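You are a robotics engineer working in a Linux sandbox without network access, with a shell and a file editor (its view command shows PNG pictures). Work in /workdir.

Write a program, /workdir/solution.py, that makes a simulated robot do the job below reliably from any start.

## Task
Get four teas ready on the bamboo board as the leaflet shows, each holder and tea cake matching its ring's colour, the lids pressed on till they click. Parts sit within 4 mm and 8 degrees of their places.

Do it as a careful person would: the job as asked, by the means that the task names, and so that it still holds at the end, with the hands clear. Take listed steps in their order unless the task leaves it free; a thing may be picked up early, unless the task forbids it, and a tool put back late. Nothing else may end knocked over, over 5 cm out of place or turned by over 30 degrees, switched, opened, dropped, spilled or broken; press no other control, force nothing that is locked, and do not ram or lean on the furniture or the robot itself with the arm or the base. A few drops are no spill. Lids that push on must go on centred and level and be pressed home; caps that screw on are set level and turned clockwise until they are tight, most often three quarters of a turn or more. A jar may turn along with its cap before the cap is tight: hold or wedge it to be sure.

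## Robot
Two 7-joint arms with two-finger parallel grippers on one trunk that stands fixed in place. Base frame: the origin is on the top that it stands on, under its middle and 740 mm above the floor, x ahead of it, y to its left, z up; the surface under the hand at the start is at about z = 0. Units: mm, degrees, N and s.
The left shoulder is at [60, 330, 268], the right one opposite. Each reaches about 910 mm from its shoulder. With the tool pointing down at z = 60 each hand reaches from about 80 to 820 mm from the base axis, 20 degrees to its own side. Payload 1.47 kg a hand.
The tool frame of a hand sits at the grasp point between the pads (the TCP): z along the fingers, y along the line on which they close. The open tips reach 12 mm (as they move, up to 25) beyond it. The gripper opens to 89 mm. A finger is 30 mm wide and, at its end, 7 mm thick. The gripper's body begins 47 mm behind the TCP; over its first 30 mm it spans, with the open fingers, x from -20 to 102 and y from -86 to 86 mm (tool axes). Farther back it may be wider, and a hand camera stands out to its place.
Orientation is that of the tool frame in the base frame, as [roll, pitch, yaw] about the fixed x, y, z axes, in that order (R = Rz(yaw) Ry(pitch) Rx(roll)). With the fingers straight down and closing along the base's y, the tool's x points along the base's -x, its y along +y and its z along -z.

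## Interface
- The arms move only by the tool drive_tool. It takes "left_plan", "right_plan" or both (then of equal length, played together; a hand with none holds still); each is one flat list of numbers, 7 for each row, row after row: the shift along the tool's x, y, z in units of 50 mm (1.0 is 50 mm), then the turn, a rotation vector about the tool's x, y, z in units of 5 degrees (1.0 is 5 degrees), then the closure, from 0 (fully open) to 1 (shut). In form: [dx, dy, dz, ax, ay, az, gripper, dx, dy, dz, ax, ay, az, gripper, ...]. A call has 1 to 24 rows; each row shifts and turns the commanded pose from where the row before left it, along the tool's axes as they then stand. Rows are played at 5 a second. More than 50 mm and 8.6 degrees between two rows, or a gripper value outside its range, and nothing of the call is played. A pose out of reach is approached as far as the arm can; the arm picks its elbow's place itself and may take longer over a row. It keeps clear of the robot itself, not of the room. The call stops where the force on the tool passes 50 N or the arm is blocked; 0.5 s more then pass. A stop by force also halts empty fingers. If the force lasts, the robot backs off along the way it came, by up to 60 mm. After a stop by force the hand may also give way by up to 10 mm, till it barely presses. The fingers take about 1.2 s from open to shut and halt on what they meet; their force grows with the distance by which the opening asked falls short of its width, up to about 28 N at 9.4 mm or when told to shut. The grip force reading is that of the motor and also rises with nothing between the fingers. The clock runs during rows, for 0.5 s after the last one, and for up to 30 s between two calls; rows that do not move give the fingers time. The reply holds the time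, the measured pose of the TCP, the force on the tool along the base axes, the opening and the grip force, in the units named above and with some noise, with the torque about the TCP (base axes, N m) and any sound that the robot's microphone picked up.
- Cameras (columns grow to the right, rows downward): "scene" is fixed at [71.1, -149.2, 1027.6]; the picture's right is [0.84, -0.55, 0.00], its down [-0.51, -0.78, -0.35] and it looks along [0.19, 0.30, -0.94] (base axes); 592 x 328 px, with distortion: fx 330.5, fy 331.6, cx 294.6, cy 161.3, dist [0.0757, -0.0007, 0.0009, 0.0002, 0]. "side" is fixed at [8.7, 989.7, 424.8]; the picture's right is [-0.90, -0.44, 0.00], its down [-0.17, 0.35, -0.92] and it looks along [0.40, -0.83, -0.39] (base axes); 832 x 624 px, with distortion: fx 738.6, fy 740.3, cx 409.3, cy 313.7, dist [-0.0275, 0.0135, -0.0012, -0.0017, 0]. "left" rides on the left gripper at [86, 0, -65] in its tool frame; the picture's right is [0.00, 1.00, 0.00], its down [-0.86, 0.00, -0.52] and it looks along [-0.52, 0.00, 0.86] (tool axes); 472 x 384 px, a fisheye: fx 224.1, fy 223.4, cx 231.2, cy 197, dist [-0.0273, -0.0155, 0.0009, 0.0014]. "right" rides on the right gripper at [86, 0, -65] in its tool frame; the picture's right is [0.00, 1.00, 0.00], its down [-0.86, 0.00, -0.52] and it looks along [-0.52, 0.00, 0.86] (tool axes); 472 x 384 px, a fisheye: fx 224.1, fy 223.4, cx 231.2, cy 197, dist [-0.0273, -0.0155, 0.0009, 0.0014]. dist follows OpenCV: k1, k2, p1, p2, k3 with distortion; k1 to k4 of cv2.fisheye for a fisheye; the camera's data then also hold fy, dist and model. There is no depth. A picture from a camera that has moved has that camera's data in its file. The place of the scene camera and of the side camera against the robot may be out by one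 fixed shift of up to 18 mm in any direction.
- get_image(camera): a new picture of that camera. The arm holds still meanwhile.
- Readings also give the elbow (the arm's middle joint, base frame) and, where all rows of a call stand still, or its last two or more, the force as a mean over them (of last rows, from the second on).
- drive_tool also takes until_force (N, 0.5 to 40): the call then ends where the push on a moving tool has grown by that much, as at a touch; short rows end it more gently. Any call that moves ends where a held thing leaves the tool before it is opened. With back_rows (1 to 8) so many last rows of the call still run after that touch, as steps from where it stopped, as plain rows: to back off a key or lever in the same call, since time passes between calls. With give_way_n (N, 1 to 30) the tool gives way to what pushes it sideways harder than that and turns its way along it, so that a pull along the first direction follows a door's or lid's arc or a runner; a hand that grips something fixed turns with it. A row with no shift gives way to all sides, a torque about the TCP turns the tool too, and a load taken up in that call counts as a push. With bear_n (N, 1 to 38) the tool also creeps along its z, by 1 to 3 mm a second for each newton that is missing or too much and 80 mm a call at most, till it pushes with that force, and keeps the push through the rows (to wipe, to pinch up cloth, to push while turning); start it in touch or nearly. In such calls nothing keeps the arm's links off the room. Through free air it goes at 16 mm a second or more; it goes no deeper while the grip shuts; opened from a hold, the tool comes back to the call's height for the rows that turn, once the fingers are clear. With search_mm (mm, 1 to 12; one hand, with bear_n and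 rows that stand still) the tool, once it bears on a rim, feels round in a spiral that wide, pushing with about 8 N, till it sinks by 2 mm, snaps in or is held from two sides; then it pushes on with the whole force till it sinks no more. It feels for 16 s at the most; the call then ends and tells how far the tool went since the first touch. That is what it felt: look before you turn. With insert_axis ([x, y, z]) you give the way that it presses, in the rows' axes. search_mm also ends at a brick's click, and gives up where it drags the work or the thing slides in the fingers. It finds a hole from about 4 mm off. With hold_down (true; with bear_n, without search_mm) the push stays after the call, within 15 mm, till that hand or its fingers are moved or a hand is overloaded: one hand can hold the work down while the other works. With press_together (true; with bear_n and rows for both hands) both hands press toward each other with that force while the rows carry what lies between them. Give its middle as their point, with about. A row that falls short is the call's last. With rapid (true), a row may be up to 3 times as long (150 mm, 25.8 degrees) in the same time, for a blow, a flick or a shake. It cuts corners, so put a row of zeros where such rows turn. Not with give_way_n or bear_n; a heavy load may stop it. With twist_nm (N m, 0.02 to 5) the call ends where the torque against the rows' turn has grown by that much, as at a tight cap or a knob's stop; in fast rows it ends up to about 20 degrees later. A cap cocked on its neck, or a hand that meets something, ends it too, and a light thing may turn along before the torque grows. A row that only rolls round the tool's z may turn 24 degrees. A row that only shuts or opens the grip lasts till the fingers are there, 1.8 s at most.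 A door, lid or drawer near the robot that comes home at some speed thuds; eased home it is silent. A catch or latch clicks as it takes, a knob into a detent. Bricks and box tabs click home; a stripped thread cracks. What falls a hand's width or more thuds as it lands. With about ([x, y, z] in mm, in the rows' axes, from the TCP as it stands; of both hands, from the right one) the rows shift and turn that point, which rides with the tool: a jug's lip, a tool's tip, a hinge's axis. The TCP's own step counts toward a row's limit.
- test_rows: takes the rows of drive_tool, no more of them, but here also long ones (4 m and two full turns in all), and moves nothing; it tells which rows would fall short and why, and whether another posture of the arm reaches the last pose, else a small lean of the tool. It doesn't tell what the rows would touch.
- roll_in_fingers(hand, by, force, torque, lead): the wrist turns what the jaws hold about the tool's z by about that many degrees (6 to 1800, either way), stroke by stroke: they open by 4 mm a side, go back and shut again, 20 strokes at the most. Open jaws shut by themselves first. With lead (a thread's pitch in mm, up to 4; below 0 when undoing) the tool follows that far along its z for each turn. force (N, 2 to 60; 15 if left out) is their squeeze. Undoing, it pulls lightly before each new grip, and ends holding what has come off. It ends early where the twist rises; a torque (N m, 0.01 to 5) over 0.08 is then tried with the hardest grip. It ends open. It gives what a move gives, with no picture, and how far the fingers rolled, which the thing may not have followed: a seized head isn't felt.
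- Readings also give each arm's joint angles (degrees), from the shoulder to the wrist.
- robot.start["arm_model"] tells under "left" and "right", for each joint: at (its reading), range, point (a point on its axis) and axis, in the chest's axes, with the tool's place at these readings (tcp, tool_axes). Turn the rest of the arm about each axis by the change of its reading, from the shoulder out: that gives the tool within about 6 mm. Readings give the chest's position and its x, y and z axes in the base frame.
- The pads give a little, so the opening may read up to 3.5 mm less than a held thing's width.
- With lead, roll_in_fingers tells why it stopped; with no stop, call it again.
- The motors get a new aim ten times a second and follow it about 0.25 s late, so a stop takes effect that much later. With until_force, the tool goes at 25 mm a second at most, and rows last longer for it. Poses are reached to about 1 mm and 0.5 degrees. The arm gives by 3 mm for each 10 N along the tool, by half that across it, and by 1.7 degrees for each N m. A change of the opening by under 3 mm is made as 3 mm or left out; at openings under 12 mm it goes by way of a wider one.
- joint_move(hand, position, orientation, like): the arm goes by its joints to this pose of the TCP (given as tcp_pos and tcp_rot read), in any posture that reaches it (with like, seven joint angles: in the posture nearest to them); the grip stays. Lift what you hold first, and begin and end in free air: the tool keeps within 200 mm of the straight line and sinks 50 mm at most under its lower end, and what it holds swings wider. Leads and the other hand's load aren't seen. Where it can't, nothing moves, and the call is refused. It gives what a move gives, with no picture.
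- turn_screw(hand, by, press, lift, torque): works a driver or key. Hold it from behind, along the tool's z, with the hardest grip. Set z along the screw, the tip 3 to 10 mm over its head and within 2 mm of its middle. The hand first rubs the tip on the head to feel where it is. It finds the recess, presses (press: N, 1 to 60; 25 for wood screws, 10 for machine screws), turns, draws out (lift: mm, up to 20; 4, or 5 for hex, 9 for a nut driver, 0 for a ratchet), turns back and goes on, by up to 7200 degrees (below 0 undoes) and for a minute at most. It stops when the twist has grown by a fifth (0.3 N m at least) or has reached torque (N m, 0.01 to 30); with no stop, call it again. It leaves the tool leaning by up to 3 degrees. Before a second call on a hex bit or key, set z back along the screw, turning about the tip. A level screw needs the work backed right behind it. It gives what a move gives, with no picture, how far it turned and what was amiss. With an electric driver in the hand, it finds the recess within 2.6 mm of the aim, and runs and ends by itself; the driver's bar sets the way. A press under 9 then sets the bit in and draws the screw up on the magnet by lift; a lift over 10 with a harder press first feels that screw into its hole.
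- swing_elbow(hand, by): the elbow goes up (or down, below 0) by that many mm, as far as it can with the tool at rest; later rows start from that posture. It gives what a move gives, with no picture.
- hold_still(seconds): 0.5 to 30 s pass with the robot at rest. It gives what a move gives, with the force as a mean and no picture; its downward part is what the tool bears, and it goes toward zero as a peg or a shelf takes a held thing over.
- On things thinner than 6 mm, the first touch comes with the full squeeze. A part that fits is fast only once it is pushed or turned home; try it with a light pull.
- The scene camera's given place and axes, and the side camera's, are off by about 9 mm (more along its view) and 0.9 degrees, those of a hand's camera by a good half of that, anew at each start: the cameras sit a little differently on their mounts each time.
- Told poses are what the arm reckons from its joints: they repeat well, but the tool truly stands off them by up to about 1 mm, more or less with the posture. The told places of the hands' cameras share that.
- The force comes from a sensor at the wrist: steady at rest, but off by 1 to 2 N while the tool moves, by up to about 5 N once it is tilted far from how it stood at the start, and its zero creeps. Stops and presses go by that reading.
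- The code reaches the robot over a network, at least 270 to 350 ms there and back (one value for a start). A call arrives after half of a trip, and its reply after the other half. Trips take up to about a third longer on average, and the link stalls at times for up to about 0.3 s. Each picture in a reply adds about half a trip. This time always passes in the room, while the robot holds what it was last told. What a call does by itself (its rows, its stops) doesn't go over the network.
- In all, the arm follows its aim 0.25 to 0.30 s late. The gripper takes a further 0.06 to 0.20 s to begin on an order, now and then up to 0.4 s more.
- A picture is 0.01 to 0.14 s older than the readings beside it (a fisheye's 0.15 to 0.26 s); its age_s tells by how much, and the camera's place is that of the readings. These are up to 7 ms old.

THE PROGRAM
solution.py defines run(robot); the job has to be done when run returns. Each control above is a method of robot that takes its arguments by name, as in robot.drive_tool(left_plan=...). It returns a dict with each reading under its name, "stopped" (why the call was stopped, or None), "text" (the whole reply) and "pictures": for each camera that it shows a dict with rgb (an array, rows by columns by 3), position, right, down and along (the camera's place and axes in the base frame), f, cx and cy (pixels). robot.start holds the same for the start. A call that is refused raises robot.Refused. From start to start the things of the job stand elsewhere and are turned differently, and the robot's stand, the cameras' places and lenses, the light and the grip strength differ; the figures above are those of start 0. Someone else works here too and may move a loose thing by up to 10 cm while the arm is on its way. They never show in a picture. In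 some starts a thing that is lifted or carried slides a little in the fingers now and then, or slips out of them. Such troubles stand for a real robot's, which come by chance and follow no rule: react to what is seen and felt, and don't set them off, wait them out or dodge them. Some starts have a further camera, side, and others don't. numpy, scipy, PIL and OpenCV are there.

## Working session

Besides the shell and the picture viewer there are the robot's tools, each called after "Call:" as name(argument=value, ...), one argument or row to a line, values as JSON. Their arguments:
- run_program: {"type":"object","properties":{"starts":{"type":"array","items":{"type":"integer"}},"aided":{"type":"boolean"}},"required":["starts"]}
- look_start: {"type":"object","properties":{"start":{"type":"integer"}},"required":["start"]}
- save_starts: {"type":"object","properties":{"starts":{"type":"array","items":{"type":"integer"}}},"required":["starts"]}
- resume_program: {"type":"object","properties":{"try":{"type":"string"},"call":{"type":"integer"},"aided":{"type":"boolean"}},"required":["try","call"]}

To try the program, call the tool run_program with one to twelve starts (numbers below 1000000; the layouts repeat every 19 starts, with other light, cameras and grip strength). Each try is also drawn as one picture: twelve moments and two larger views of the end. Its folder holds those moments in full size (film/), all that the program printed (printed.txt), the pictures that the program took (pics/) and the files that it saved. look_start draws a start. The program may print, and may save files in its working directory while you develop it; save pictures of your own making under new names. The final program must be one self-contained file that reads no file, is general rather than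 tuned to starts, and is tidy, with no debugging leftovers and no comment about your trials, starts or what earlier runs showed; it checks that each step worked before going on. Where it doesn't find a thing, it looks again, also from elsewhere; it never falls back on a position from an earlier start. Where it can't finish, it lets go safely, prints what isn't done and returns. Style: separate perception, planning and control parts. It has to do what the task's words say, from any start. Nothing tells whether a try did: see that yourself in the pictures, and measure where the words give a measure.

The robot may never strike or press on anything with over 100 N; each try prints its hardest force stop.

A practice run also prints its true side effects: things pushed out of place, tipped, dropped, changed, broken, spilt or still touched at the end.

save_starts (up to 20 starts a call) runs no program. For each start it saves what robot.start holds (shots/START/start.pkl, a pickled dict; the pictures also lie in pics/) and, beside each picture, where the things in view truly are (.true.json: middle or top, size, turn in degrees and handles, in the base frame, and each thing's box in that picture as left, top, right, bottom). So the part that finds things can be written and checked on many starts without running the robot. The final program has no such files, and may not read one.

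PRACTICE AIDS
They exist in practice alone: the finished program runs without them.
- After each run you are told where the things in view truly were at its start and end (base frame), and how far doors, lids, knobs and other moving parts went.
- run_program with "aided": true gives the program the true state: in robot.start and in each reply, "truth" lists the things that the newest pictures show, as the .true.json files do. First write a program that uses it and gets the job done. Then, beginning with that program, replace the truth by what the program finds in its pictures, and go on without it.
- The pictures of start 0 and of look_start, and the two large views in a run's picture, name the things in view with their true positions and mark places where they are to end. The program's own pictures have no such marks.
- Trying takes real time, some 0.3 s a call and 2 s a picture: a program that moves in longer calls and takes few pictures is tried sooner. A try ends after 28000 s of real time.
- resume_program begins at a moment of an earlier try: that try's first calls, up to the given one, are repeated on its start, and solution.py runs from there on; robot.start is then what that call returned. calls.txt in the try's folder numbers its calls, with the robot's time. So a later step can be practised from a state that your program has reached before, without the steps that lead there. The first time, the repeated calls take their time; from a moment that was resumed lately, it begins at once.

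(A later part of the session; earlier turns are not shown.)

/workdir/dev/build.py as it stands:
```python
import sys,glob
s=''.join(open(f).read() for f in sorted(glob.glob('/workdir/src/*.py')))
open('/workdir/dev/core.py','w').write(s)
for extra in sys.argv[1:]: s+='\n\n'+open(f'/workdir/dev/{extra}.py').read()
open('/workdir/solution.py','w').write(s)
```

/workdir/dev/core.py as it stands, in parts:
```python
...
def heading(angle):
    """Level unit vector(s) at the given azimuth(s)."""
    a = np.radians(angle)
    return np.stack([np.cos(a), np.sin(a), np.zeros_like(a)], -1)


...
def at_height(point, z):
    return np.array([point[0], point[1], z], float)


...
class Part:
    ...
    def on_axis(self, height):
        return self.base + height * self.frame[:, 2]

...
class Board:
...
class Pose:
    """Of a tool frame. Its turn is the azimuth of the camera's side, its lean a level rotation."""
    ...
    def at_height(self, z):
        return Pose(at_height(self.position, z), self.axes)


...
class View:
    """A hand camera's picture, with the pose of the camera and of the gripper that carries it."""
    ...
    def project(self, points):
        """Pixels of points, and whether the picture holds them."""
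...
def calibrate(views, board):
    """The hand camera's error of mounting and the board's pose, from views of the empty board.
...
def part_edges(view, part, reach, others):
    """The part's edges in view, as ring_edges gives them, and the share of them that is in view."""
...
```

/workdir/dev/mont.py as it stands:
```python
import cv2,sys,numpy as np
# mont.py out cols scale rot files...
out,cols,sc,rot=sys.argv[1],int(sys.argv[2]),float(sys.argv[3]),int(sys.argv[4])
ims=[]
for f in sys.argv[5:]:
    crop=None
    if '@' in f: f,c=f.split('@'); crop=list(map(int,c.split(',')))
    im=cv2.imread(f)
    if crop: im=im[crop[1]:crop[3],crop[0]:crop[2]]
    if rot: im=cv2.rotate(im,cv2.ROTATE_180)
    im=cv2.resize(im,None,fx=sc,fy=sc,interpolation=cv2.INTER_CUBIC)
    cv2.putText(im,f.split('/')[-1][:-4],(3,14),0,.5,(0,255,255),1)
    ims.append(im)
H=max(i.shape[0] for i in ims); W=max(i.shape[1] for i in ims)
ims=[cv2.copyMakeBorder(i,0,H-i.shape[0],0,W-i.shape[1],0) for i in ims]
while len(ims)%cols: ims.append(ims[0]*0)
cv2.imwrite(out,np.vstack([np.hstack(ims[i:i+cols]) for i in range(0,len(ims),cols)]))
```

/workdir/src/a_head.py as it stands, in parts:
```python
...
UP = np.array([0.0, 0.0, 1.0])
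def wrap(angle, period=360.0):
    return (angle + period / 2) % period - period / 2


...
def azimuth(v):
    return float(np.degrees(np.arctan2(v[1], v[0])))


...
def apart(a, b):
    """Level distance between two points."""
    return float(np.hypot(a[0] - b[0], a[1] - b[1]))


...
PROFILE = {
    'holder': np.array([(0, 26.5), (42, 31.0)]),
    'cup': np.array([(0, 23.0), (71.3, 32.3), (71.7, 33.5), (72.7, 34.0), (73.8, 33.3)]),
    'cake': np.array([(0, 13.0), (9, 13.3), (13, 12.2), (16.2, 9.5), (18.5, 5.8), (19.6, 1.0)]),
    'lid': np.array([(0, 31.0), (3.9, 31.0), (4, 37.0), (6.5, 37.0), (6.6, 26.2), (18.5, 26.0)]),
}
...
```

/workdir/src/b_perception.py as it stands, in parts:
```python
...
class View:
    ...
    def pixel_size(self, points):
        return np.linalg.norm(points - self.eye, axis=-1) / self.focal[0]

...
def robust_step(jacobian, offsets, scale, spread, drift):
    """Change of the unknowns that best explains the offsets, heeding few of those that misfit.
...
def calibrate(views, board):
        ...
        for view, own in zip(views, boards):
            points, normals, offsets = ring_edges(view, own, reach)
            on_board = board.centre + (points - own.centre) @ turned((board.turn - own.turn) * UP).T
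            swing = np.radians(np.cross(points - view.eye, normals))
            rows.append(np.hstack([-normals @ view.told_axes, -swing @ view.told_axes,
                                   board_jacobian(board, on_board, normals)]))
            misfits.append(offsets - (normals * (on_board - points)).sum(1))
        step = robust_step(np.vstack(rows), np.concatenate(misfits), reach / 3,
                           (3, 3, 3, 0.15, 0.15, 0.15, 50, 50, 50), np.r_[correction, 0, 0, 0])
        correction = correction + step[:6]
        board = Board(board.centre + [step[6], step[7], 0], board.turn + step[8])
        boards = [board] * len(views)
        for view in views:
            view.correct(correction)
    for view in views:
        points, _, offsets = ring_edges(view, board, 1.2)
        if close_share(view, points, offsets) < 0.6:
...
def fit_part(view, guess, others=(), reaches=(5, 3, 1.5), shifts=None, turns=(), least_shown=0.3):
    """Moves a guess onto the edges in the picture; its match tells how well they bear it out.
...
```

Call:
run_program(
  starts=[0,5,9,12],
  aided=true,
)

```text
start 0: the program ran to its end; ended at 88 s after 50 calls; force stops 0; side effects: none; picture: runs/011_start0/film.png
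truly, at the start (base frame, mm): bamboo cup board middle [259.0, 141.0, 9.0], turned -89.0 degrees; blue cup holder middle [143.0, 529.0, 21.0], turned 36.0 degrees; white guest cup middle [452.0, 515.0, 41.0], turned -130.0 degrees; blue tea cake middle [380.0, -160.0, 14.0], turned 0.0 degrees; green cup holder middle [187.0, 348.0, 25.0], turned -149.0 degrees; white guest cup middle [452.0, 365.0, 41.0], turned -50.0 degrees; green tea cake middle [300.0, -160.0, 14.0], turned 0.0 degrees; yellow cup holder middle [231.0, -80.0, 25.0], turned 75.0 degrees; white guest cup middle [452.0, -85.0, 41.0], turned -130.0 degrees; yellow tea cake middle [300.0, 440.0, 14.0], turned 0.0 degrees; red cup holder middle [231.0, -240.0, 25.0], turned -75.0 degrees; white guest cup middle [452.0, -235.0, 41.0], turned -50.0 degrees; red tea cake middle [380.0, 440.0, 14.0], turned 0.0 degrees; white cup lid middle [340.0, 528.0, 13.0], turned 0.0 degrees; white cup lid middle [340.0, 352.0, 13.0], turned 0.0 degrees; white cup lid middle [340.0, -72.0, 13.0], turned 0.0 degrees
truly, at the end (base frame, mm): bamboo cup board middle [259.0, 141.0, 9.0], turned -89.0 degrees; blue cup holder middle [143.0, 529.0, 21.0], turned 36.0 degrees; white guest cup middle [452.0, 515.0, 41.0], turned -130.0 degrees; blue tea cake middle [380.0, -160.0, 14.0], turned 0.0 degrees; green cup holder middle [187.0, 348.0, 25.0], turned -149.0 degrees; white guest cup middle [452.0, 365.0, 41.0], turned -50.0 degrees; green tea cake middle [300.0, -160.0, 14.0], turned 0.0 degrees; yellow cup holder middle [231.0, -80.0, 25.0], turned 75.0 degrees; white guest cup middle [452.0, -85.0, 41.0], turned -130.0 degrees; yellow tea cake middle [300.0, 440.0, 14.0], turned 0.0 degrees; red cup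 holder middle [231.0, -240.0, 25.0], turned -75.0 degrees; white guest cup middle [452.0, -235.0, 41.0], turned -50.0 degrees; red tea cake middle [380.0, 440.0, 14.0], turned 0.0 degrees; white cup lid middle [340.0, 528.0, 13.0], turned 0.0 degrees; white cup lid middle [340.0, 352.0, 13.0], turned 0.0 degrees; white cup lid middle [340.0, -72.0, 13.0], turned 0.0 degrees
right first 140.5 [0.4 0.5 0.1]
Board(centre=array([260.14699387, 139.97042433,  18.        ]), turn=np.float64(-89.87540358957355))
right cal0 117.7 [-0.4  0.2 -0.4]
right cal1 7.8 [0.2 0.1 0.4]
right cal2 18.3 [-0.1  0.   0.7]
right cal3 -97.2 [-0.   0.1  0.4]
right tray 74.6 [-0.5  0.2  1.2]
right near 10.4 [-0.8  0.4  0.7]
right outer -35.4 [-0.9  0.5  0.2]
left cal0 84.7 [-0.3  0.2  0.3]
left cal1 -12.1 [0.4 0.1 0.7]
left cal2 -18.6 [-0.5  0.2  1. ]
left cal3 -107.8 [0.2 0.1 0.8]
left tray 54.7 [ 0.7  0.4 -0.3]
left near 19.9 [0.  0.4 0. ]
left outer -25.4 [0.3 0.7 0. ]

start 5: the program ran to its end; ended at 97 s after 51 calls; force stops 0; side effects: none; picture: runs/011_start5/film.png
truly, at the start (base frame, mm): bamboo cup board middle [292.0, 39.0, 9.0], turned -87.0 degrees; blue cup holder middle [231.0, 420.0, 25.0], turned 75.0 degrees; white guest cup middle [452.0, 415.0, 41.0], turned -130.0 degrees; blue tea cake middle [380.0, -260.0, 14.0], turned 0.0 degrees; green cup holder middle [36.0, 177.0, 21.0], turned -118.0 degrees; white guest cup middle [452.0, 265.0, 41.0], turned -50.0 degrees; green tea cake middle [300.0, -260.0, 14.0], turned 0.0 degrees; yellow cup holder middle [231.0, -180.0, 25.0], turned 75.0 degrees; white guest cup middle [452.0, -185.0, 41.0], turned -130.0 degrees; yellow tea cake middle [300.0, 340.0, 14.0], turned 0.0 degrees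; red cup holder middle [231.0, -340.0, 25.0], turned -75.0 degrees; white guest cup middle [452.0, -335.0, 41.0], turned -50.0 degrees; red tea cake middle [380.0, 340.0, 14.0], turned 0.0 degrees; white cup lid middle [340.0, 428.0, 13.0], turned 0.0 degrees; white cup lid middle [340.0, 252.0, 13.0], turned 0.0 degrees; white cup lid middle [340.0, -172.0, 13.0], turned 0.0 degrees
truly, at the end (base frame, mm): bamboo cup board middle [292.0, 39.0, 9.0], turned -87.0 degrees; blue cup holder middle [231.0, 420.0, 25.0], turned 75.0 degrees; white guest cup middle [452.0, 415.0, 41.0], turned -130.0 degrees; blue tea cake middle [380.0, -260.0, 14.0], turned 0.0 degrees; green cup holder middle [36.0, 177.0, 21.0], turned -118.0 degrees; white guest cup middle [452.0, 265.0, 41.0], turned -50.0 degrees; green tea cake middle [300.0, -260.0, 14.0], turned 0.0 degrees; yellow cup holder middle [231.0, -180.0, 25.0], turned 75.0 degrees; white guest cup middle [452.0, -185.0, 41.0], turned -130.0 degrees; yellow tea cake middle [300.0, 340.0, 14.0], turned 0.0 degrees; red cup holder middle [231.0, -340.0, 25.0], turned -75.0 degrees; white guest cup middle [452.0, -335.0, 41.0], turned -50.0 degrees; red tea cake middle [380.0, 340.0, 14.0], turned 0.0 degrees; white cup lid middle [340.0, 428.0, 13.0], turned 0.0 degrees; white cup lid middle [340.0, 252.0, 13.0], turned 0.0 degrees; white cup lid middle [340.0, -172.0, 13.0], turned 0.0 degrees
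right first 147.4 [ 0.  -0.8  0.5]
Board(centre=array([291.60090946,  35.36568915,  18.        ]), turn=np.float64(-86.93366738232592))
right cal0 114.1 [ 0.1 -0.6  0.3]
right cal1 1.8 [-0.1 -0.4  0.6]
right cal2 6.2 [ 0.1 -0.8  0.6]
right cal3 -109.1 [ 0.  -1.   1.1]
right tray 97.5 [ 0.4 -0.2  1.3]
right near 44.5 [-0.2  0.1  0.2]
right outer -0.4 [-0.4 -1.   0.8]
left cal0 105.3 [-0.7 -0.3  1.5]
left cal1 -10.0 [-0.1  0.3  1.7]
left cal2 -13.3 [-0.6  0.3  2. ]
left cal3 -108.8 [-0.6  0.6  2. ]
left tray 60.9 [0.1 0.1 2.3]
left near 16.4 [-0.5  0.1  1.2]
left outer -29.2 [0.  0.4 0.9]

start 9: the program ran to its end; ended at 95 s after 51 calls; force stops 0; side effects: none; picture: runs/011_start9/film.png
truly, at the start (base frame, mm): bamboo cup board middle [284.0, 36.0, 9.0], turned -90.0 degrees; blue cup holder middle [173.0, 367.0, 25.0], turned 120.0 degrees; white guest cup middle [428.0, 419.0, 41.0], turned -129.0 degrees; blue tea cake middle [373.0, -258.0, 14.0], turned 1.0 degrees; green cup holder middle [172.0, 240.0, 25.0], turned -114.0 degrees; white guest cup middle [432.0, 269.0, 41.0], turned -49.0 degrees; green tea cake middle [293.0, -260.0, 14.0], turned 1.0 degrees; yellow cup holder middle [222.0, -182.0, 25.0], turned 76.0 degrees; white guest cup middle [443.0, -181.0, 41.0], turned -129.0 degrees; yellow tea cake middle [278.0, 340.0, 14.0], turned 1.0 degrees; red cup holder middle [226.0, -341.0, 25.0], turned -74.0 degrees; white guest cup middle [447.0, -331.0, 41.0], turned -49.0 degrees; red tea cake middle [358.0, 342.0, 14.0], turned 1.0 degrees; white cup lid middle [316.0, 429.0, 13.0], turned 1.0 degrees; white cup lid middle [320.0, 253.0, 13.0], turned 1.0 degrees; white cup lid middle [331.0, -171.0, 13.0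], turned 1.0 degrees
truly, at the end (base frame, mm): bamboo cup board middle [284.0, 36.0, 9.0], turned -90.0 degrees; blue cup holder middle [173.0, 367.0, 25.0], turned 120.0 degrees; white guest cup middle [428.0, 419.0, 41.0], turned -129.0 degrees; blue tea cake middle [373.0, -258.0, 14.0], turned 1.0 degrees; green cup holder middle [172.0, 240.0, 25.0], turned -114.0 degrees; white guest cup middle [432.0, 269.0, 41.0], turned -49.0 degrees; green tea cake middle [293.0, -260.0, 14.0], turned 1.0 degrees; yellow cup holder middle [222.0, -182.0, 25.0], turned 76.0 degrees; white guest cup middle [443.0, -181.0, 41.0], turned -129.0 degrees; yellow tea cake middle [278.0, 340.0, 14.0], turned 1.0 degrees; red cup holder middle [226.0, -341.0, 25.0], turned -74.0 degrees; white guest cup middle [447.0, -331.0, 41.0], turned -49.0 degrees; red tea cake middle [358.0, 342.0, 14.0], turned 1.0 degrees; white cup lid middle [316.0, 429.0, 13.0], turned 1.0 degrees; white cup lid middle [320.0, 253.0, 13.0], turned 1.0 degrees; white cup lid middle [331.0, -171.0, 13.0], turned 1.0 degrees
right first 144.3 [ 0.  -0.4 -0.9]
Board(centre=array([282.25188035,  37.51912395,  18.        ]), turn=np.float64(-90.0005078279244))
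right cal0 110.9 [ 0.   0.  -0.6]
right cal1 -0.2 [ 0.3 -0.1 -0.4]
right cal2 6.4 [ 0.2  0.2 -0.1]
right cal3 -111.0 [ 0.4 -0.4 -0.7]
right tray 91.0 [ 0.  -0.  -0.5]
right near 37.8 [ 0.3  0.3 -0.6]
right outer -8.0 [ 0.   0.4 -0.9]
left cal0 103.2 [-0.3 -1.  -0.8]
left cal1 -10.9 [0.3 0.1 0. ]
left cal2 -14.2 [-0.2 -0.1  0.4]
left cal3 -109.4 [-0.6  0.1 -0.1]
left tray 61.6 [0.  0.1 0.6]
left near 17.3 [ 0.  -0.6 -0.2]
left outer -28.6 [-0.8  0.1 -0.4]

start 12: the program ran to its end; ended at 99 s after 51 calls; force stops 0; side effects: none; picture: runs/011_start12/film.png
truly, at the start (base frame, mm): bamboo cup board middle [295.0, 40.0, 9.0], turned -90.0 degrees; blue cup holder middle [198.0, 380.0, 25.0], turned 78.0 degrees; white guest cup middle [443.0, 425.0, 41.0], turned -129.0 degrees; blue tea cake middle [378.0, -251.0, 14.0], turned 1.0 degrees; green cup holder middle [77.0, 131.0, 21.0], turned -83.0 degrees; white guest cup middle [445.0, 275.0, 41.0], turned -49.0 degrees; green tea cake middle [298.0, -252.0, 14.0], turned 1.0 degrees; yellow cup holder middle [229.0, -173.0, 25.0], turned 76.0 degrees; white guest cup middle [450.0, -175.0, 41.0], turned -129.0 degrees; yellow tea cake middle [292.0, 348.0, 14.0], turned 1.0 degrees; red cup holder middle [230.0, -332.0, 25.0], turned -74.0 degrees; white guest cup middle [451.0, -325.0, 41.0], turned -49.0 degrees; red tea cake middle [372.0, 349.0, 14.0], turned 1.0 degrees; white cup lid middle [331.0, 437.0, 13.0], turned 1.0 degrees; white cup lid middle [333.0, 261.0, 13.0], turned 1.0 degrees; white cup lid middle [338.0, -163.0, 13.0], turned 1.0 degrees
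truly, at the end (base frame, mm): bamboo cup board middle [295.0, 40.0, 9.0], turned -90.0 degrees; blue cup holder middle [198.0, 380.0, 25.0], turned 78.0 degrees; white guest cup middle [443.0, 425.0, 41.0], turned -129.0 degrees; blue tea cake middle [378.0, -251.0, 14.0], turned 1.0 degrees; green cup holder middle [77.0, 131.0, 21.0], turned -83.0 degrees; white guest cup middle [445.0, 275.0, 41.0], turned -49.0 degrees; green tea cake middle [298.0, -252.0, 14.0], turned 1.0 degrees; yellow cup holder middle [229.0, -173.0, 25.0], turned 76.0 degrees; white guest cup middle [450.0, -175.0, 41.0], turned -129.0 degrees; yellow tea cake middle [292.0, 348.0, 14.0], turned 1.0 degrees; red cup holder middle [230.0, -332.0, 25.0], turned -74.0 degrees; white guest cup middle [451.0, -325.0, 41.0], turned -49.0 degrees; red tea cake middle [372.0, 349.0, 14.0], turned 1.0 degrees; white cup lid middle [331.0, 437.0, 13.0], turned 1.0 degrees; white cup lid middle [333.0, 261.0, 13.0], turned 1.0 degrees; white cup lid middle [338.0, -163.0, 13.0], turned 1.0 degrees
right first 145.4 [-0.1 -0.3 -1.4]
Board(centre=array([303.81991029,  33.78740045,  18.        ]), turn=np.float64(-89.90050829124395))
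right cal0 112.6 [-0.2 -0.7 -2. ]
right cal1 0.1 [ 0.3 -0.1 -1.4]
right cal2 6.4 [-0.4 -0.2 -1.3]
right cal3 -111.6 [-0.4 -0.9 -1.3]
right tray 90.0 [ 0.1 -0.2 -1.3]
right near 37.7 [ 0.1 -0.1 -1. ]
right outer -8.1 [-0.4 -0.2 -1.2]
left cal0 107.5 [-0.7 -0.1 -0.6]
left cal1 -10.9 [-0.5  0.3  0.5]
left cal2 -13.3 [-0.6 -0.1  0. ]
left cal3 -108.1 [-0.7  0.3  0.5]
left tray 58.2 [-0.5  0.9  0.5]
left near 13.8 [-0.9  0.6 -0.4]
left outer -32.2 [-0.5  0.6 -0.5]
```

```bash
cd /workdir && python3 dev/mont.py /tmp/m.png 4 1 0 $(ls runs/011_start5/pics/*_{right,left}.png | grep -v 000_ | sort) && cat > dev/lab.py <<'EOF'
import sys,pickle,glob,time,os; sys.path.insert(0,'/workdir/dev')
import core
from core import *
np.set_printoptions(precision=2,suppress=True,linewidth=200)
def load(f):
    d=pickle.load(open(f,'rb')); d.setdefault('hand','left' if 'left' in f else 'right'); d['file']=f; return d
def tool(d):
    h=d['hand']; return Pose(np.array(d['last'][h+'_tcp_pos'],float),Rotation.from_euler('xyz',d['last'][h+'_tcp_rot'],degrees=True).as_matrix())
def view(d,corr=np.zeros(6)): return View(d['pic'],tool(d),d['last'][d['hand']+'_finger_gap'],corr)
def truth_parts(tr,off=12):
    out=[]
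    for t in tr:
        n=t['name']; c=np.array(t['centre'],float)
        kind='holder' if 'holder' in n else 'cake' if 'cake' in n else 'lid' if 'lid' in n else 'cup' if 'guest cup' in n else None
        if not kind: continue
        if kind=='holder': c=c-off*heading(t['yaw'])
        p=Part(kind,n.split()[0],at_height(c,t['foot_top_z'][0]),turn=t['yaw'],match=1.0); p.true_tilt=t['tilt']; out.append(p)
    return out
def truth_board(tr):
    for t in tr:
        if 'board' in t['name']: return Board(at_height(t['centre'],18),t['yaw'])
def calib(run,h):
    D=[load(f) for f in sorted(glob.glob(f'{run}/v*_{h}_cal*.pkl')+glob.glob(f'{run}/v*_{h}_first.pkl'))]
    V=[view(d) for d in D]
    return calibrate(V,truth_board(D[0]['truth'])),truth_board(D[0]['truth'])
def draw(v,rgb,parts,scale=3,gain=1.5,others=None):
    im=cv2.resize(np.clip(rgb[:,:,::-1]*gain,0,255).astype(np.uint8),None,fx=scale,fy=scale,interpolation=cv2.INTER_CUBIC)
    for p in parts:
        pts,n,off,sh=part_edges(v,p,1.5,[q for q in (others or parts) if q is not p])
        for (u,w),o in zip((v.project(pts)[0]+.5)*scale-.5,off):
            cv2.circle(im,(int(round(u)),int(round(w))),1,(255,0,255) if np.isfinite(o) else (0,0,255),-1)
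    return im
def crop(v,im,p,scale,size=480):
    u=(v.project(p.on_axis(p.height/2))[0]*scale).astype(int)+size
    return cv2.copyMakeBorder(im,size,size,size,size,0)[u[1]-size//2:u[1]+size//2,u[0]-size//2:u[0]+size//2]
def sheet(ims,cols,out='/tmp/m.png'):
    ims=list(ims)
    while len(ims)%cols: ims.append(ims[0]*0)
    cv2.imwrite(out,np.vstack([np.hstack(ims[i:i+cols]) for i in range(0,len(ims),cols)]))
EOF
cat > dev/t3.py <<'EOF'
from lab import *
for r in sorted(glob.glob('runs/011_*')):
  for h in ('right','left'):
    t=time.time(); (c,b),tb=calib(r,h); print(r,h,c,b and b.centre-tb.centre,b and round(b.turn-tb.turn,2),round(time.time()-t,1))
EOF
python3 dev/t3.py
```

```text
runs/011_start0 right [ 0.41 -0.72 -5.36 -0.33  0.23 -0.59] [-1.62  0.35  0.  ] -0.21 0.6
runs/011_start0 left [ 3.82 -1.6  -1.54  0.2  -0.07  0.15] [-1.32  1.51  0.  ] -0.17 0.4
runs/011_start12 right [ 3.79  0.8  12.45 -0.44  0.97  0.46] [-0.43  0.26  0.  ] 0.07 0.6
runs/011_start12 left [ 4.56 -2.52 -9.4  -0.25 -0.23 -0.02] [-1.3  -0.45  0.  ] 0.12 0.4
runs/011_start5 right [ 0.99  1.79  5.39  0.09 -0.24 -0.09] [ 0.06 -0.89  0.  ] 0.03 0.5
runs/011_start5 left [-4.16 -0.4   6.72 -0.03  0.27  0.31] [0.58 0.63 0.  ] 0.19 0.4
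runs/011_start9 right [ 1.62 -0.06  4.2   0.47 -0.37  0.12] [-1.42  0.15  0.  ] -0.31 0.5
runs/011_start9 left [-0.05 -1.96 11.49 -0.11 -0.09  0.1 ] [-0.72  1.18  0.  ] -0.17 0.5
```

View /tmp/m.png

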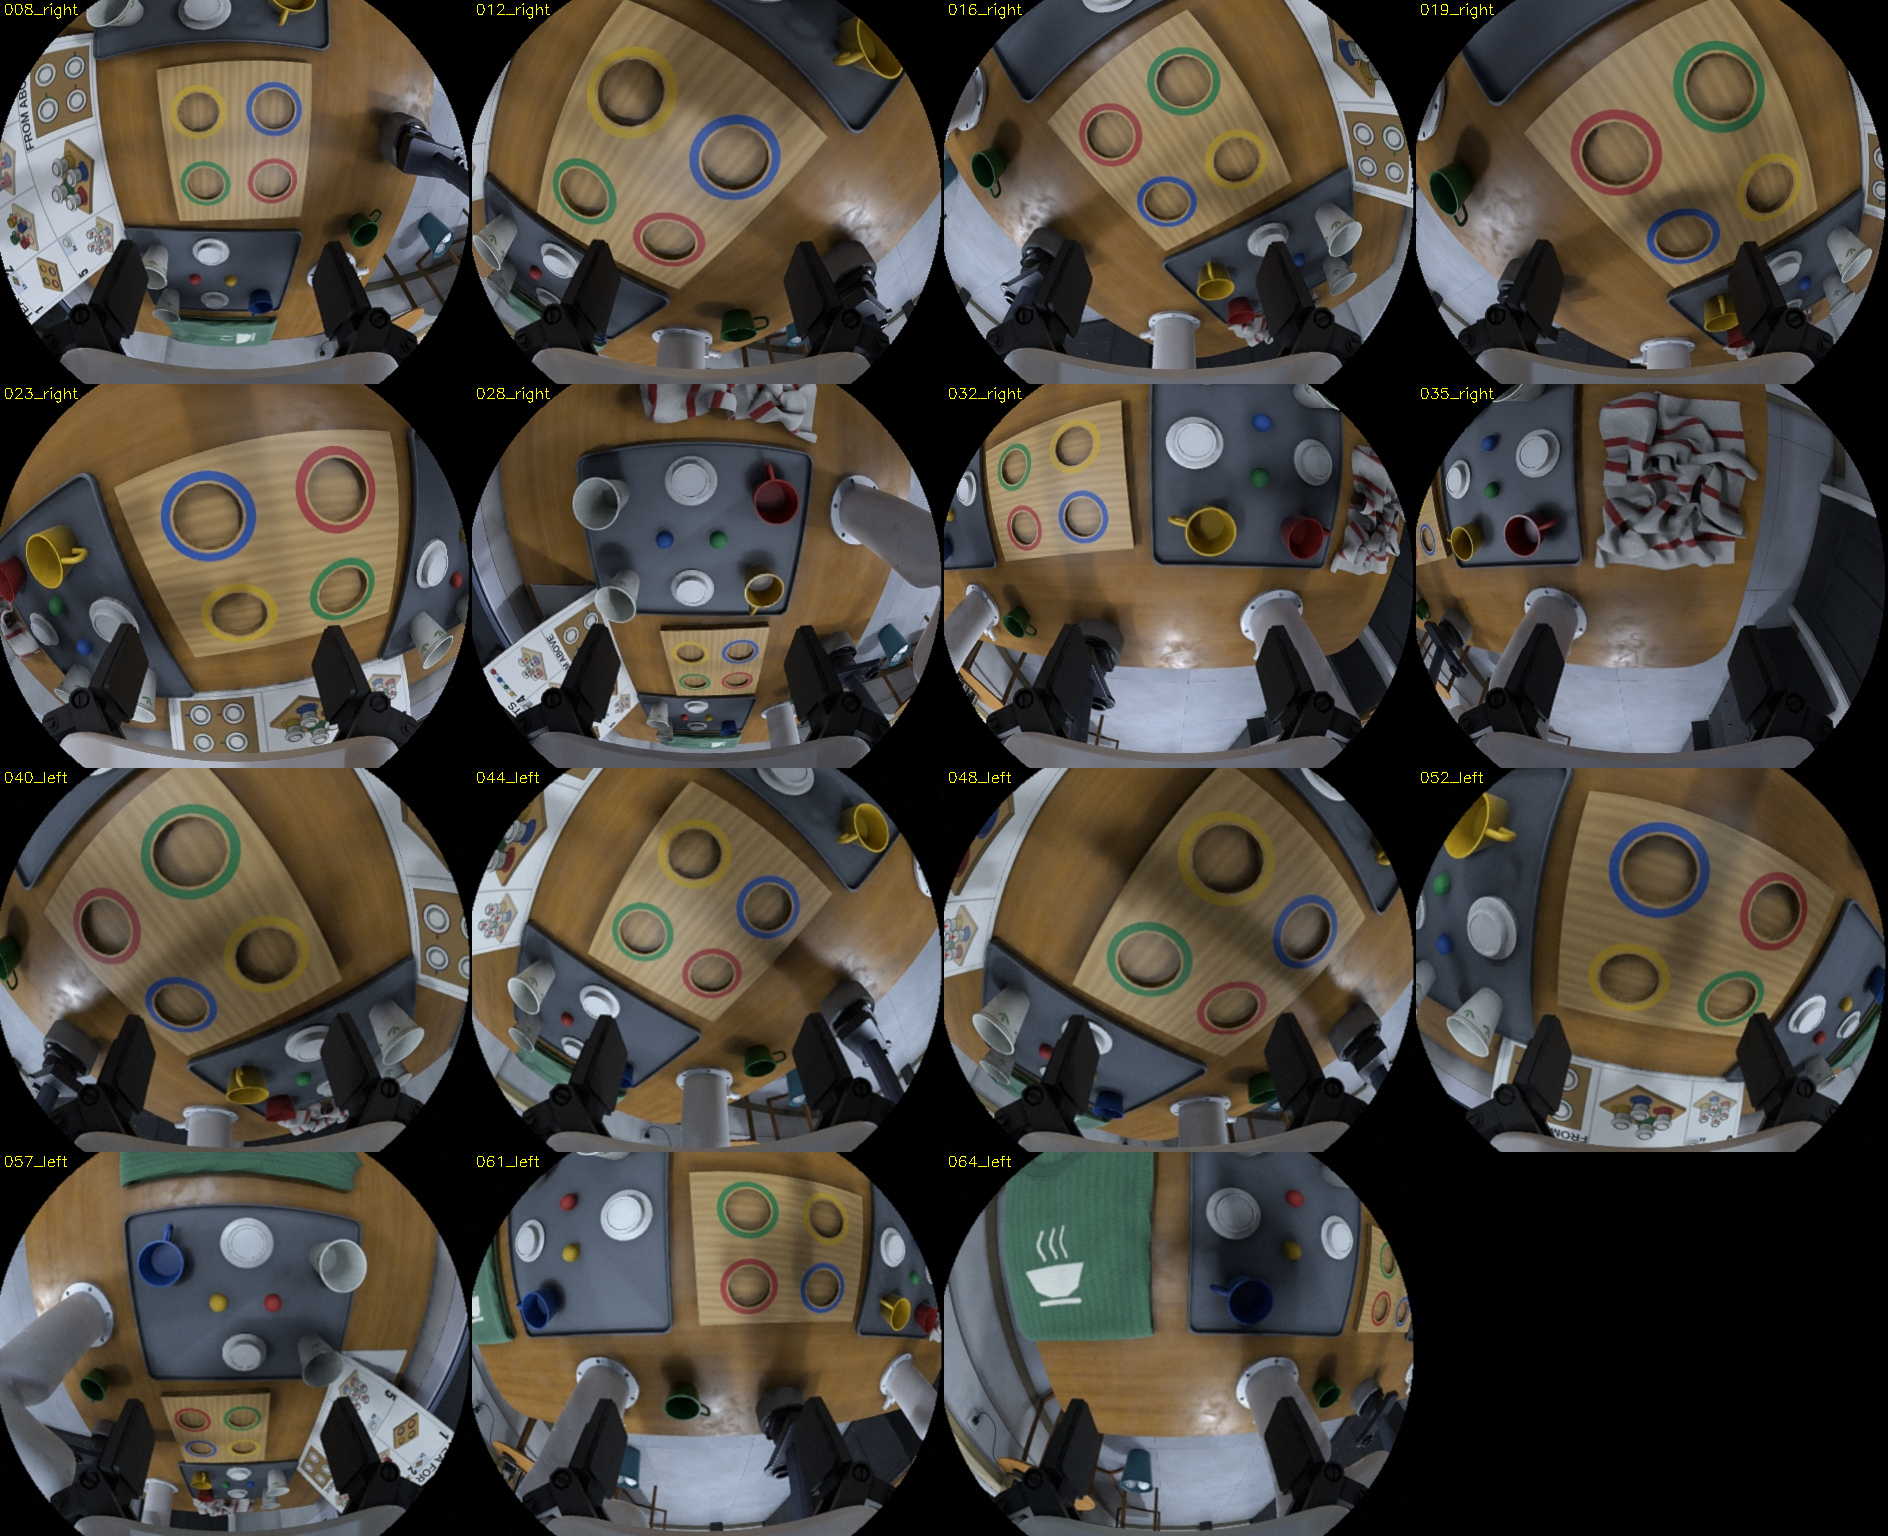

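```bash
cd /workdir && sed -i 's/(3, 3, 3, 0.15, 0.15, 0.15, 50, 50, 50)/(3, 3, 6, 0.2, 0.2, 0.2, 50, 50, 50)/' src/b_perception.py && python3 dev/build.py collect && cat > dev/t4.py <<'EOF'
from lab import *
from scipy.optimize import minimize
data=[]
for r in sorted(glob.glob('runs/011_*')):
  for h in ('right','left'):
    (c,b),tb=calib(r,h)
    for f in sorted(glob.glob(f'{r}/v*_{h}_*.pkl')): data.append((load(f),c))
D=[load(f) for f in sorted(glob.glob('runs/005_start2/cal_right_*.pkl'))]
c2,b=calibrate([view(d) for d in D],Board(np.array([295,40,18.]),-90))
for f in ['006_start2/holder_hover','006_start2/holder_at','006_start2/cup_hover','006_start2/cup_at','006_start2/cake_hover','006_start2/cake_at','008_start2/lid_hover','008_start2/lid_at']:
    data.append((load(f'runs/{f}.pkl'),c2))
print({t['name']:t['size'] for t in data[0][0]['truth']})
kind=sys.argv[1]; items=[]
for d,c in data:
    v=view(d,c); P=truth_parts(d['truth'])
    for p in P:
        dist=np.linalg.norm(p.on_axis(p.height)-v.eye)
        if p.kind==kind and p.base[2]<5 and dist<(175 if kind!='cake' else 260):
            O=[o for o in P if o is not p and apart(o.base,p.base)<130]
            q=fit_part(v,p,O); 
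            if q.match>.4: items.append([v,q,O,p,dist])
    if len(items)>14: items=sorted(items,key=lambda i:i[4])[:14]
print(len(items),[int(i[4]) for i in items])
M={'holder':(lambda x:[(0,x[0]),(x[3],x[1]),(41,x[2]),(42,x[2]-.5)],[24,30,31,38]),
 'cup':(lambda x:[(0,x[0]),(71.3,x[1]),(71.7,x[2]-.5),(72.7,x[2]),(73.8,x[2]-.7)],[23,32.3,34]),
 'cake':(lambda x:[(0,x[0]),(9,x[1]),(13,x[2]),(16.2,x[3]),(18.5,x[4]),(19.6,1.0)],[13,13.3,12.2,9.5,5.8]),
 'lid':(lambda x:[(0,31),(x[1]-.1,31),(x[1],x[0]),(x[1]+1,x[0]),(6.5+x[2],26.5),(18.5,26.0)],[36,3,1.])}
mk,x0=M[kind]
def cost(x):
    core.PROFILE[kind]=np.array(mk(x),float); s=0
    for v,q,O,p,dist in items:
        pts,n,off,sh=part_edges(v,q,2,[]); off=off/v.pixel_size(pts); 
        st=robust_step(n[:,:2]/v.pixel_size(pts)[:,None],off,.7,(5,5),0); r=off-n[:,:2]@st/v.pixel_size(pts)
        s+=np.mean(np.where(np.isfinite(r),1-np.exp(-.5*(r/.8)**2),1))
    return s/len(items)
print(cost(np.array(x0)))
r=minimize(cost,x0,method='Nelder-Mead',options=dict(initial_simplex=np.vstack([x0,x0+np.eye(len(x0))*1.]),maxfev=90)); print(kind,r.x,r.fun); cost(r.x)
for v,q,O,p,dist in items: q=fit_part(v,q,O); print(int(dist),(q.base-p.base)[:2],round(q.match,2),end=' | ')
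EOF
(python3 dev/t4.py holder; python3 dev/t4.py cup) > /tmp/a.txt 2>&1 & (python3 dev/t4.py cake; python3 dev/t4.py lid) > /tmp/b.txt 2>&1; wait; cat /tmp/a.txt /tmp/b.txt
```

```text
{'bamboo cup board': [250.0, 210.0, 18.0], 'blue cup holder': [86.0, 62.0, 42.0], 'white guest cup': [68.0, 68.0, 74.0], 'blue tea cake': [27.0, 26.0, 20.0], 'green cup holder': [86.0, 62.0, 42.0], 'green tea cake': [27.0, 26.0, 20.0], 'yellow cup holder': [86.0, 62.0, 42.0], 'yellow tea cake': [27.0, 26.0, 20.0], 'red cup holder': [86.0, 62.0, 42.0], 'red tea cake': [27.0, 26.0, 20.0], 'white cup lid': [74.0, 74.0, 18.0]}
2 [149, 111]
0.5760105345758402
holder [25.78 30.89 31.88 35.86] 0.4031324559883376
149 [-0.38 -1.1 ] 0.8 | 111 [-0.95 -1.37] 0.73 | {'bamboo cup board': [250.0, 210.0, 18.0], 'blue cup holder': [86.0, 62.0, 42.0], 'white guest cup': [68.0, 68.0, 74.0], 'blue tea cake': [27.0, 26.0, 20.0], 'green cup holder': [86.0, 62.0, 42.0], 'green tea cake': [27.0, 26.0, 20.0], 'yellow cup holder': [86.0, 62.0, 42.0], 'yellow tea cake': [27.0, 26.0, 20.0], 'red cup holder': [86.0, 62.0, 42.0], 'red tea cake': [27.0, 26.0, 20.0], 'white cup lid': [74.0, 74.0, 18.0]}
2 [143, 112]
0.2587384388914776
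cup [21.9  31.83 34.39] 0.05192887451649077
143 [-0.47 -0.91] 1.0 | 112 [-0.44 -0.89] 1.0 | {'bamboo cup board': [250.0, 210.0, 18.0], 'blue cup holder': [86.0, 62.0, 42.0], 'white guest cup': [68.0, 68.0, 74.0], 'blue tea cake': [27.0, 26.0, 20.0], 'green cup holder': [86.0, 62.0, 42.0], 'green tea cake': [27.0, 26.0, 20.0], 'yellow cup holder': [86.0, 62.0, 42.0], 'yellow tea cake': [27.0, 26.0, 20.0], 'red cup holder': [86.0, 62.0, 42.0], 'red tea cake': [27.0, 26.0, 20.0], 'white cup lid': [74.0, 74.0, 18.0]}
13 [245, 214, 219, 217, 235, 186, 207, 143, 131, 116, 101, 218, 196]
0.12302785007756596
cake [12.98 13.23 11.87  9.17  6.14] 0.10234208197554781
245 [-0.17 -3.46] 1.0 | 214 [-1.14 -2.92] 1.0 | 219 [ 0.48 -4.5 ] 1.0 | 217 [-1.95 -0.65] 1.0 | 235 [-2.53  0.32] 1.0 | 186 [-1.85 -0.68] 1.0 | 207 [-2.72  0.59] 1.0 | 143 [-0.28 -1.25] 1.0 | 131 [-1.19  0.  ] 1.0 | 116 [ 0.69 -1.49] 0.95 | 101 [-1.3  -0.14] 0.97 | 218 [-2.74 -1.33] 0.99 | 196 [-3.02 -3.25] 1.0 | {'bamboo cup board': [250.0, 210.0, 18.0], 'blue cup holder': [86.0, 62.0, 42.0], 'white guest cup': [68.0, 68.0, 74.0], 'blue tea cake': [27.0, 26.0, 20.0], 'green cup holder': [86.0, 62.0, 42.0], 'green tea cake': [27.0, 26.0, 20.0], 'yellow cup holder': [86.0, 62.0, 42.0], 'yellow tea cake': [27.0, 26.0, 20.0], 'red cup holder': [86.0, 62.0, 42.0], 'red tea cake': [27.0, 26.0, 20.0], 'white cup lid': [74.0, 74.0, 18.0]}
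6 [143, 145, 119, 84, 152, 118]
0.43085507673321005
lid [35.95  5.78  3.51] 0.07104843993205245
143 [-0.76 -1.59] 1.0 | 145 [-0.1   1.25] 1.0 | 119 [ 0.02 -0.6 ] 1.0 | 84 [ 0.09 -0.03] 1.0 | 152 [-0.75  0.19] 1.0 | 118 [-0.38  0.05] 1.0 | 
```

```bash
cd /workdir && python3 - <<'EOF'
s=open('src/a_head.py').read()
s=s.replace("[(0, 26.5), (42, 31.0)]","[(0, 25.0), (36, 30.3), (41, 31.3), (42, 30.8)]")
s=s.replace("[(0, 23.0), (71.3, 32.3), (71.7, 33.5), (72.7, 34.0), (73.8, 33.3)]","[(0, 21.9), (71.3, 31.8), (71.7, 33.8), (72.7, 34.3), (73.8, 33.6)]")
s=s.replace("[(0, 13.0), (9, 13.3), (13, 12.2), (16.2, 9.5), (18.5, 5.8), (19.6, 1.0)]","[(0, 13.0), (9, 13.2), (13, 11.9), (16.2, 9.2), (18.5, 6.0), (19.6, 1.0)]")
s=s.replace("[(0, 31.0), (3.9, 31.0), (4, 37.0), (6.5, 37.0), (6.6, 26.2), (18.5, 26.0)]","[(0, 31.0), (5.6, 31.0), (5.7, 36.0), (6.7, 36.0), (8, 26.3), (18.5, 26.0)]")
open('src/a_head.py','w').write(s)
EOF
python3 dev/build.py collect; cat > dev/t5.py <<'EOF'
from lab import *
ims=[]
for r in sorted(glob.glob('runs/011_*'))[:2]:
  for h in ('right','left'):
    (c,b),tb=calib(r,h)
    for f in sorted(glob.glob(f'{r}/v*_{h}_cal*.pkl')):
      d=load(f); v=view(d,c)
      for p in truth_parts(d['truth']):
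        if p.kind=='cup' and apart(p.base,v.eye)<300:
          q=fit_part(v,p)
          if q.match<.7: continue
          A,Z=np.meshgrid(np.arange(0,360,.25),np.arange(74,40,-.15))
          pts=q.base+heading(A+p.turn)*np.interp(Z,*PROFILE['cup'].T)[...,None]+Z[...,None]*UP
          uv=v.project(pts)[0].astype(np.float32); im=cv2.remap(d['pic']['rgb'],uv[...,0],uv[...,1],cv2.INTER_CUBIC)[:,:,::-1]
          vis=np.abs(wrap(A+p.turn-azimuth(v.eye-q.base)))<75
          im=np.clip(im*1.5*vis[...,None],0,255).astype(np.uint8)
          for a in range(18,360,72): cv2.line(im,(a*4,0),(a*4,20),(0,0,255),2)
          ims.append(im)
sheet(ims[:7],1)
EOF
python3 dev/t5.py
```

```text
(no output)
```

View /tmp/m.png

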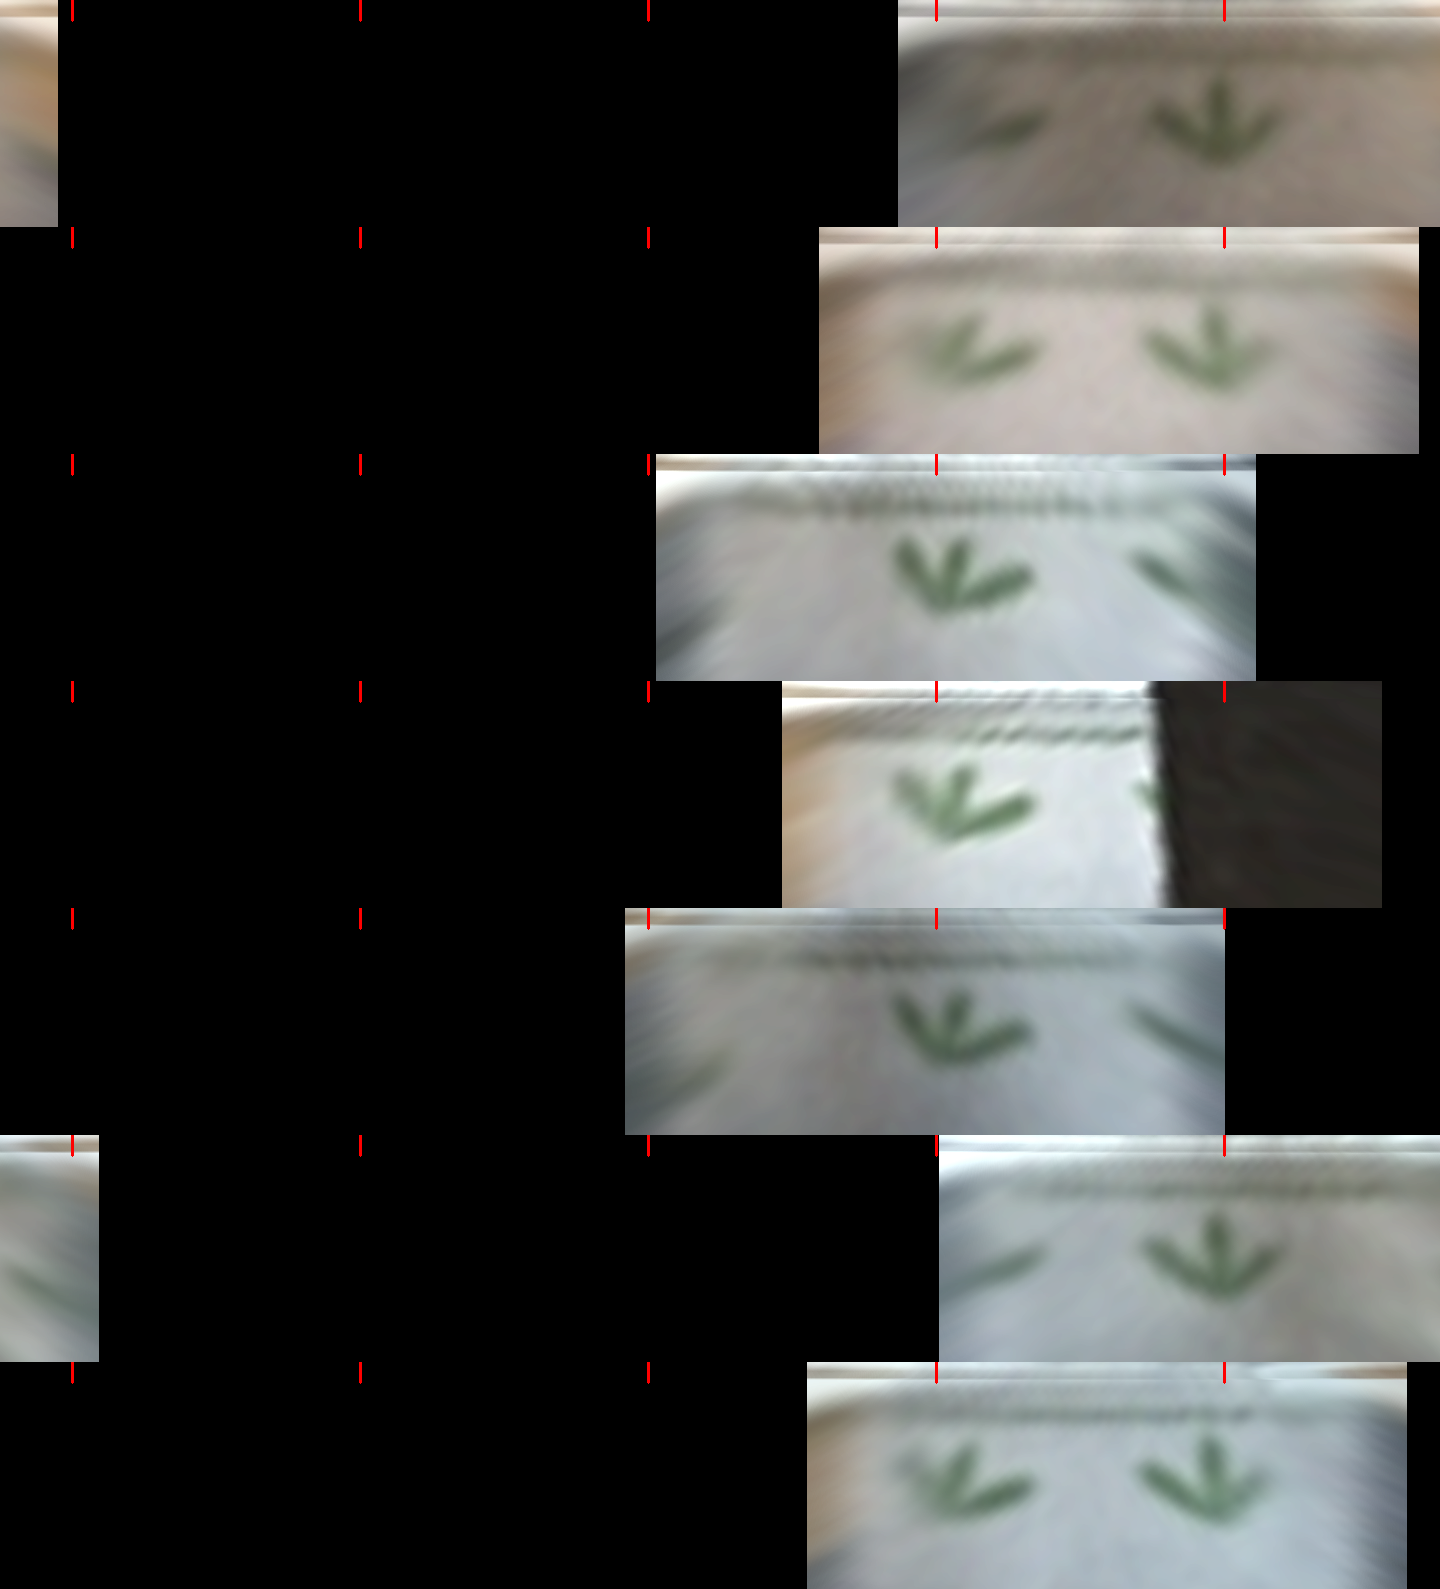

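```bash
cd /workdir && cat > dev/t6.py <<'EOF'
from lab import *
ims=[]
for f in ['006_start2/cake_held','006_start2/cake_over','008_start2/cake_done','008_start2/lid_held','008_start2/lid_over','008_start2/lid_touch','008_start2/lid_in','008_start2/lid_done']:
    d=load(f'runs/{f}.pkl'); print(f,d['last']['right_tcp_pos'],d['last']['right_tcp_rot'])
    ims.append(cv2.resize(np.clip(d['pic']['rgb'][70:370,90:390,::-1]*1.3,0,255).astype(np.uint8),None,fx=1.6,fy=1.6,interpolation=cv2.INTER_CUBIC))
sheet(ims,4)
EOF
python3 dev/t6.py
```

```text
006_start2/cake_held [379.4, -259.6, 140.4] [179.9, -0.1, 135.1]
006_start2/cake_over [346.9, -16.0, 124.9] [-180.0, 0.0, 134.9]
008_start2/cake_done [408.1, -76.7, 125.1] [180.0, 0.0, 134.9]
008_start2/lid_held [339.4, -171.2, 134.4] [179.9, 0.1, 89.9]
008_start2/lid_over [346.5, -14.8, 130.0] [179.7, 0.3, 135.0]
008_start2/lid_touch [346.8, -14.1, 112.2] [-179.9, 0.1, 135.0]
008_start2/lid_in [348.4, -12.9, 110.4] [179.7, 0.3, 135.1]
008_start2/lid_done [346.5, -16.9, 150.0] [179.9, 0.2, 135.1]
```

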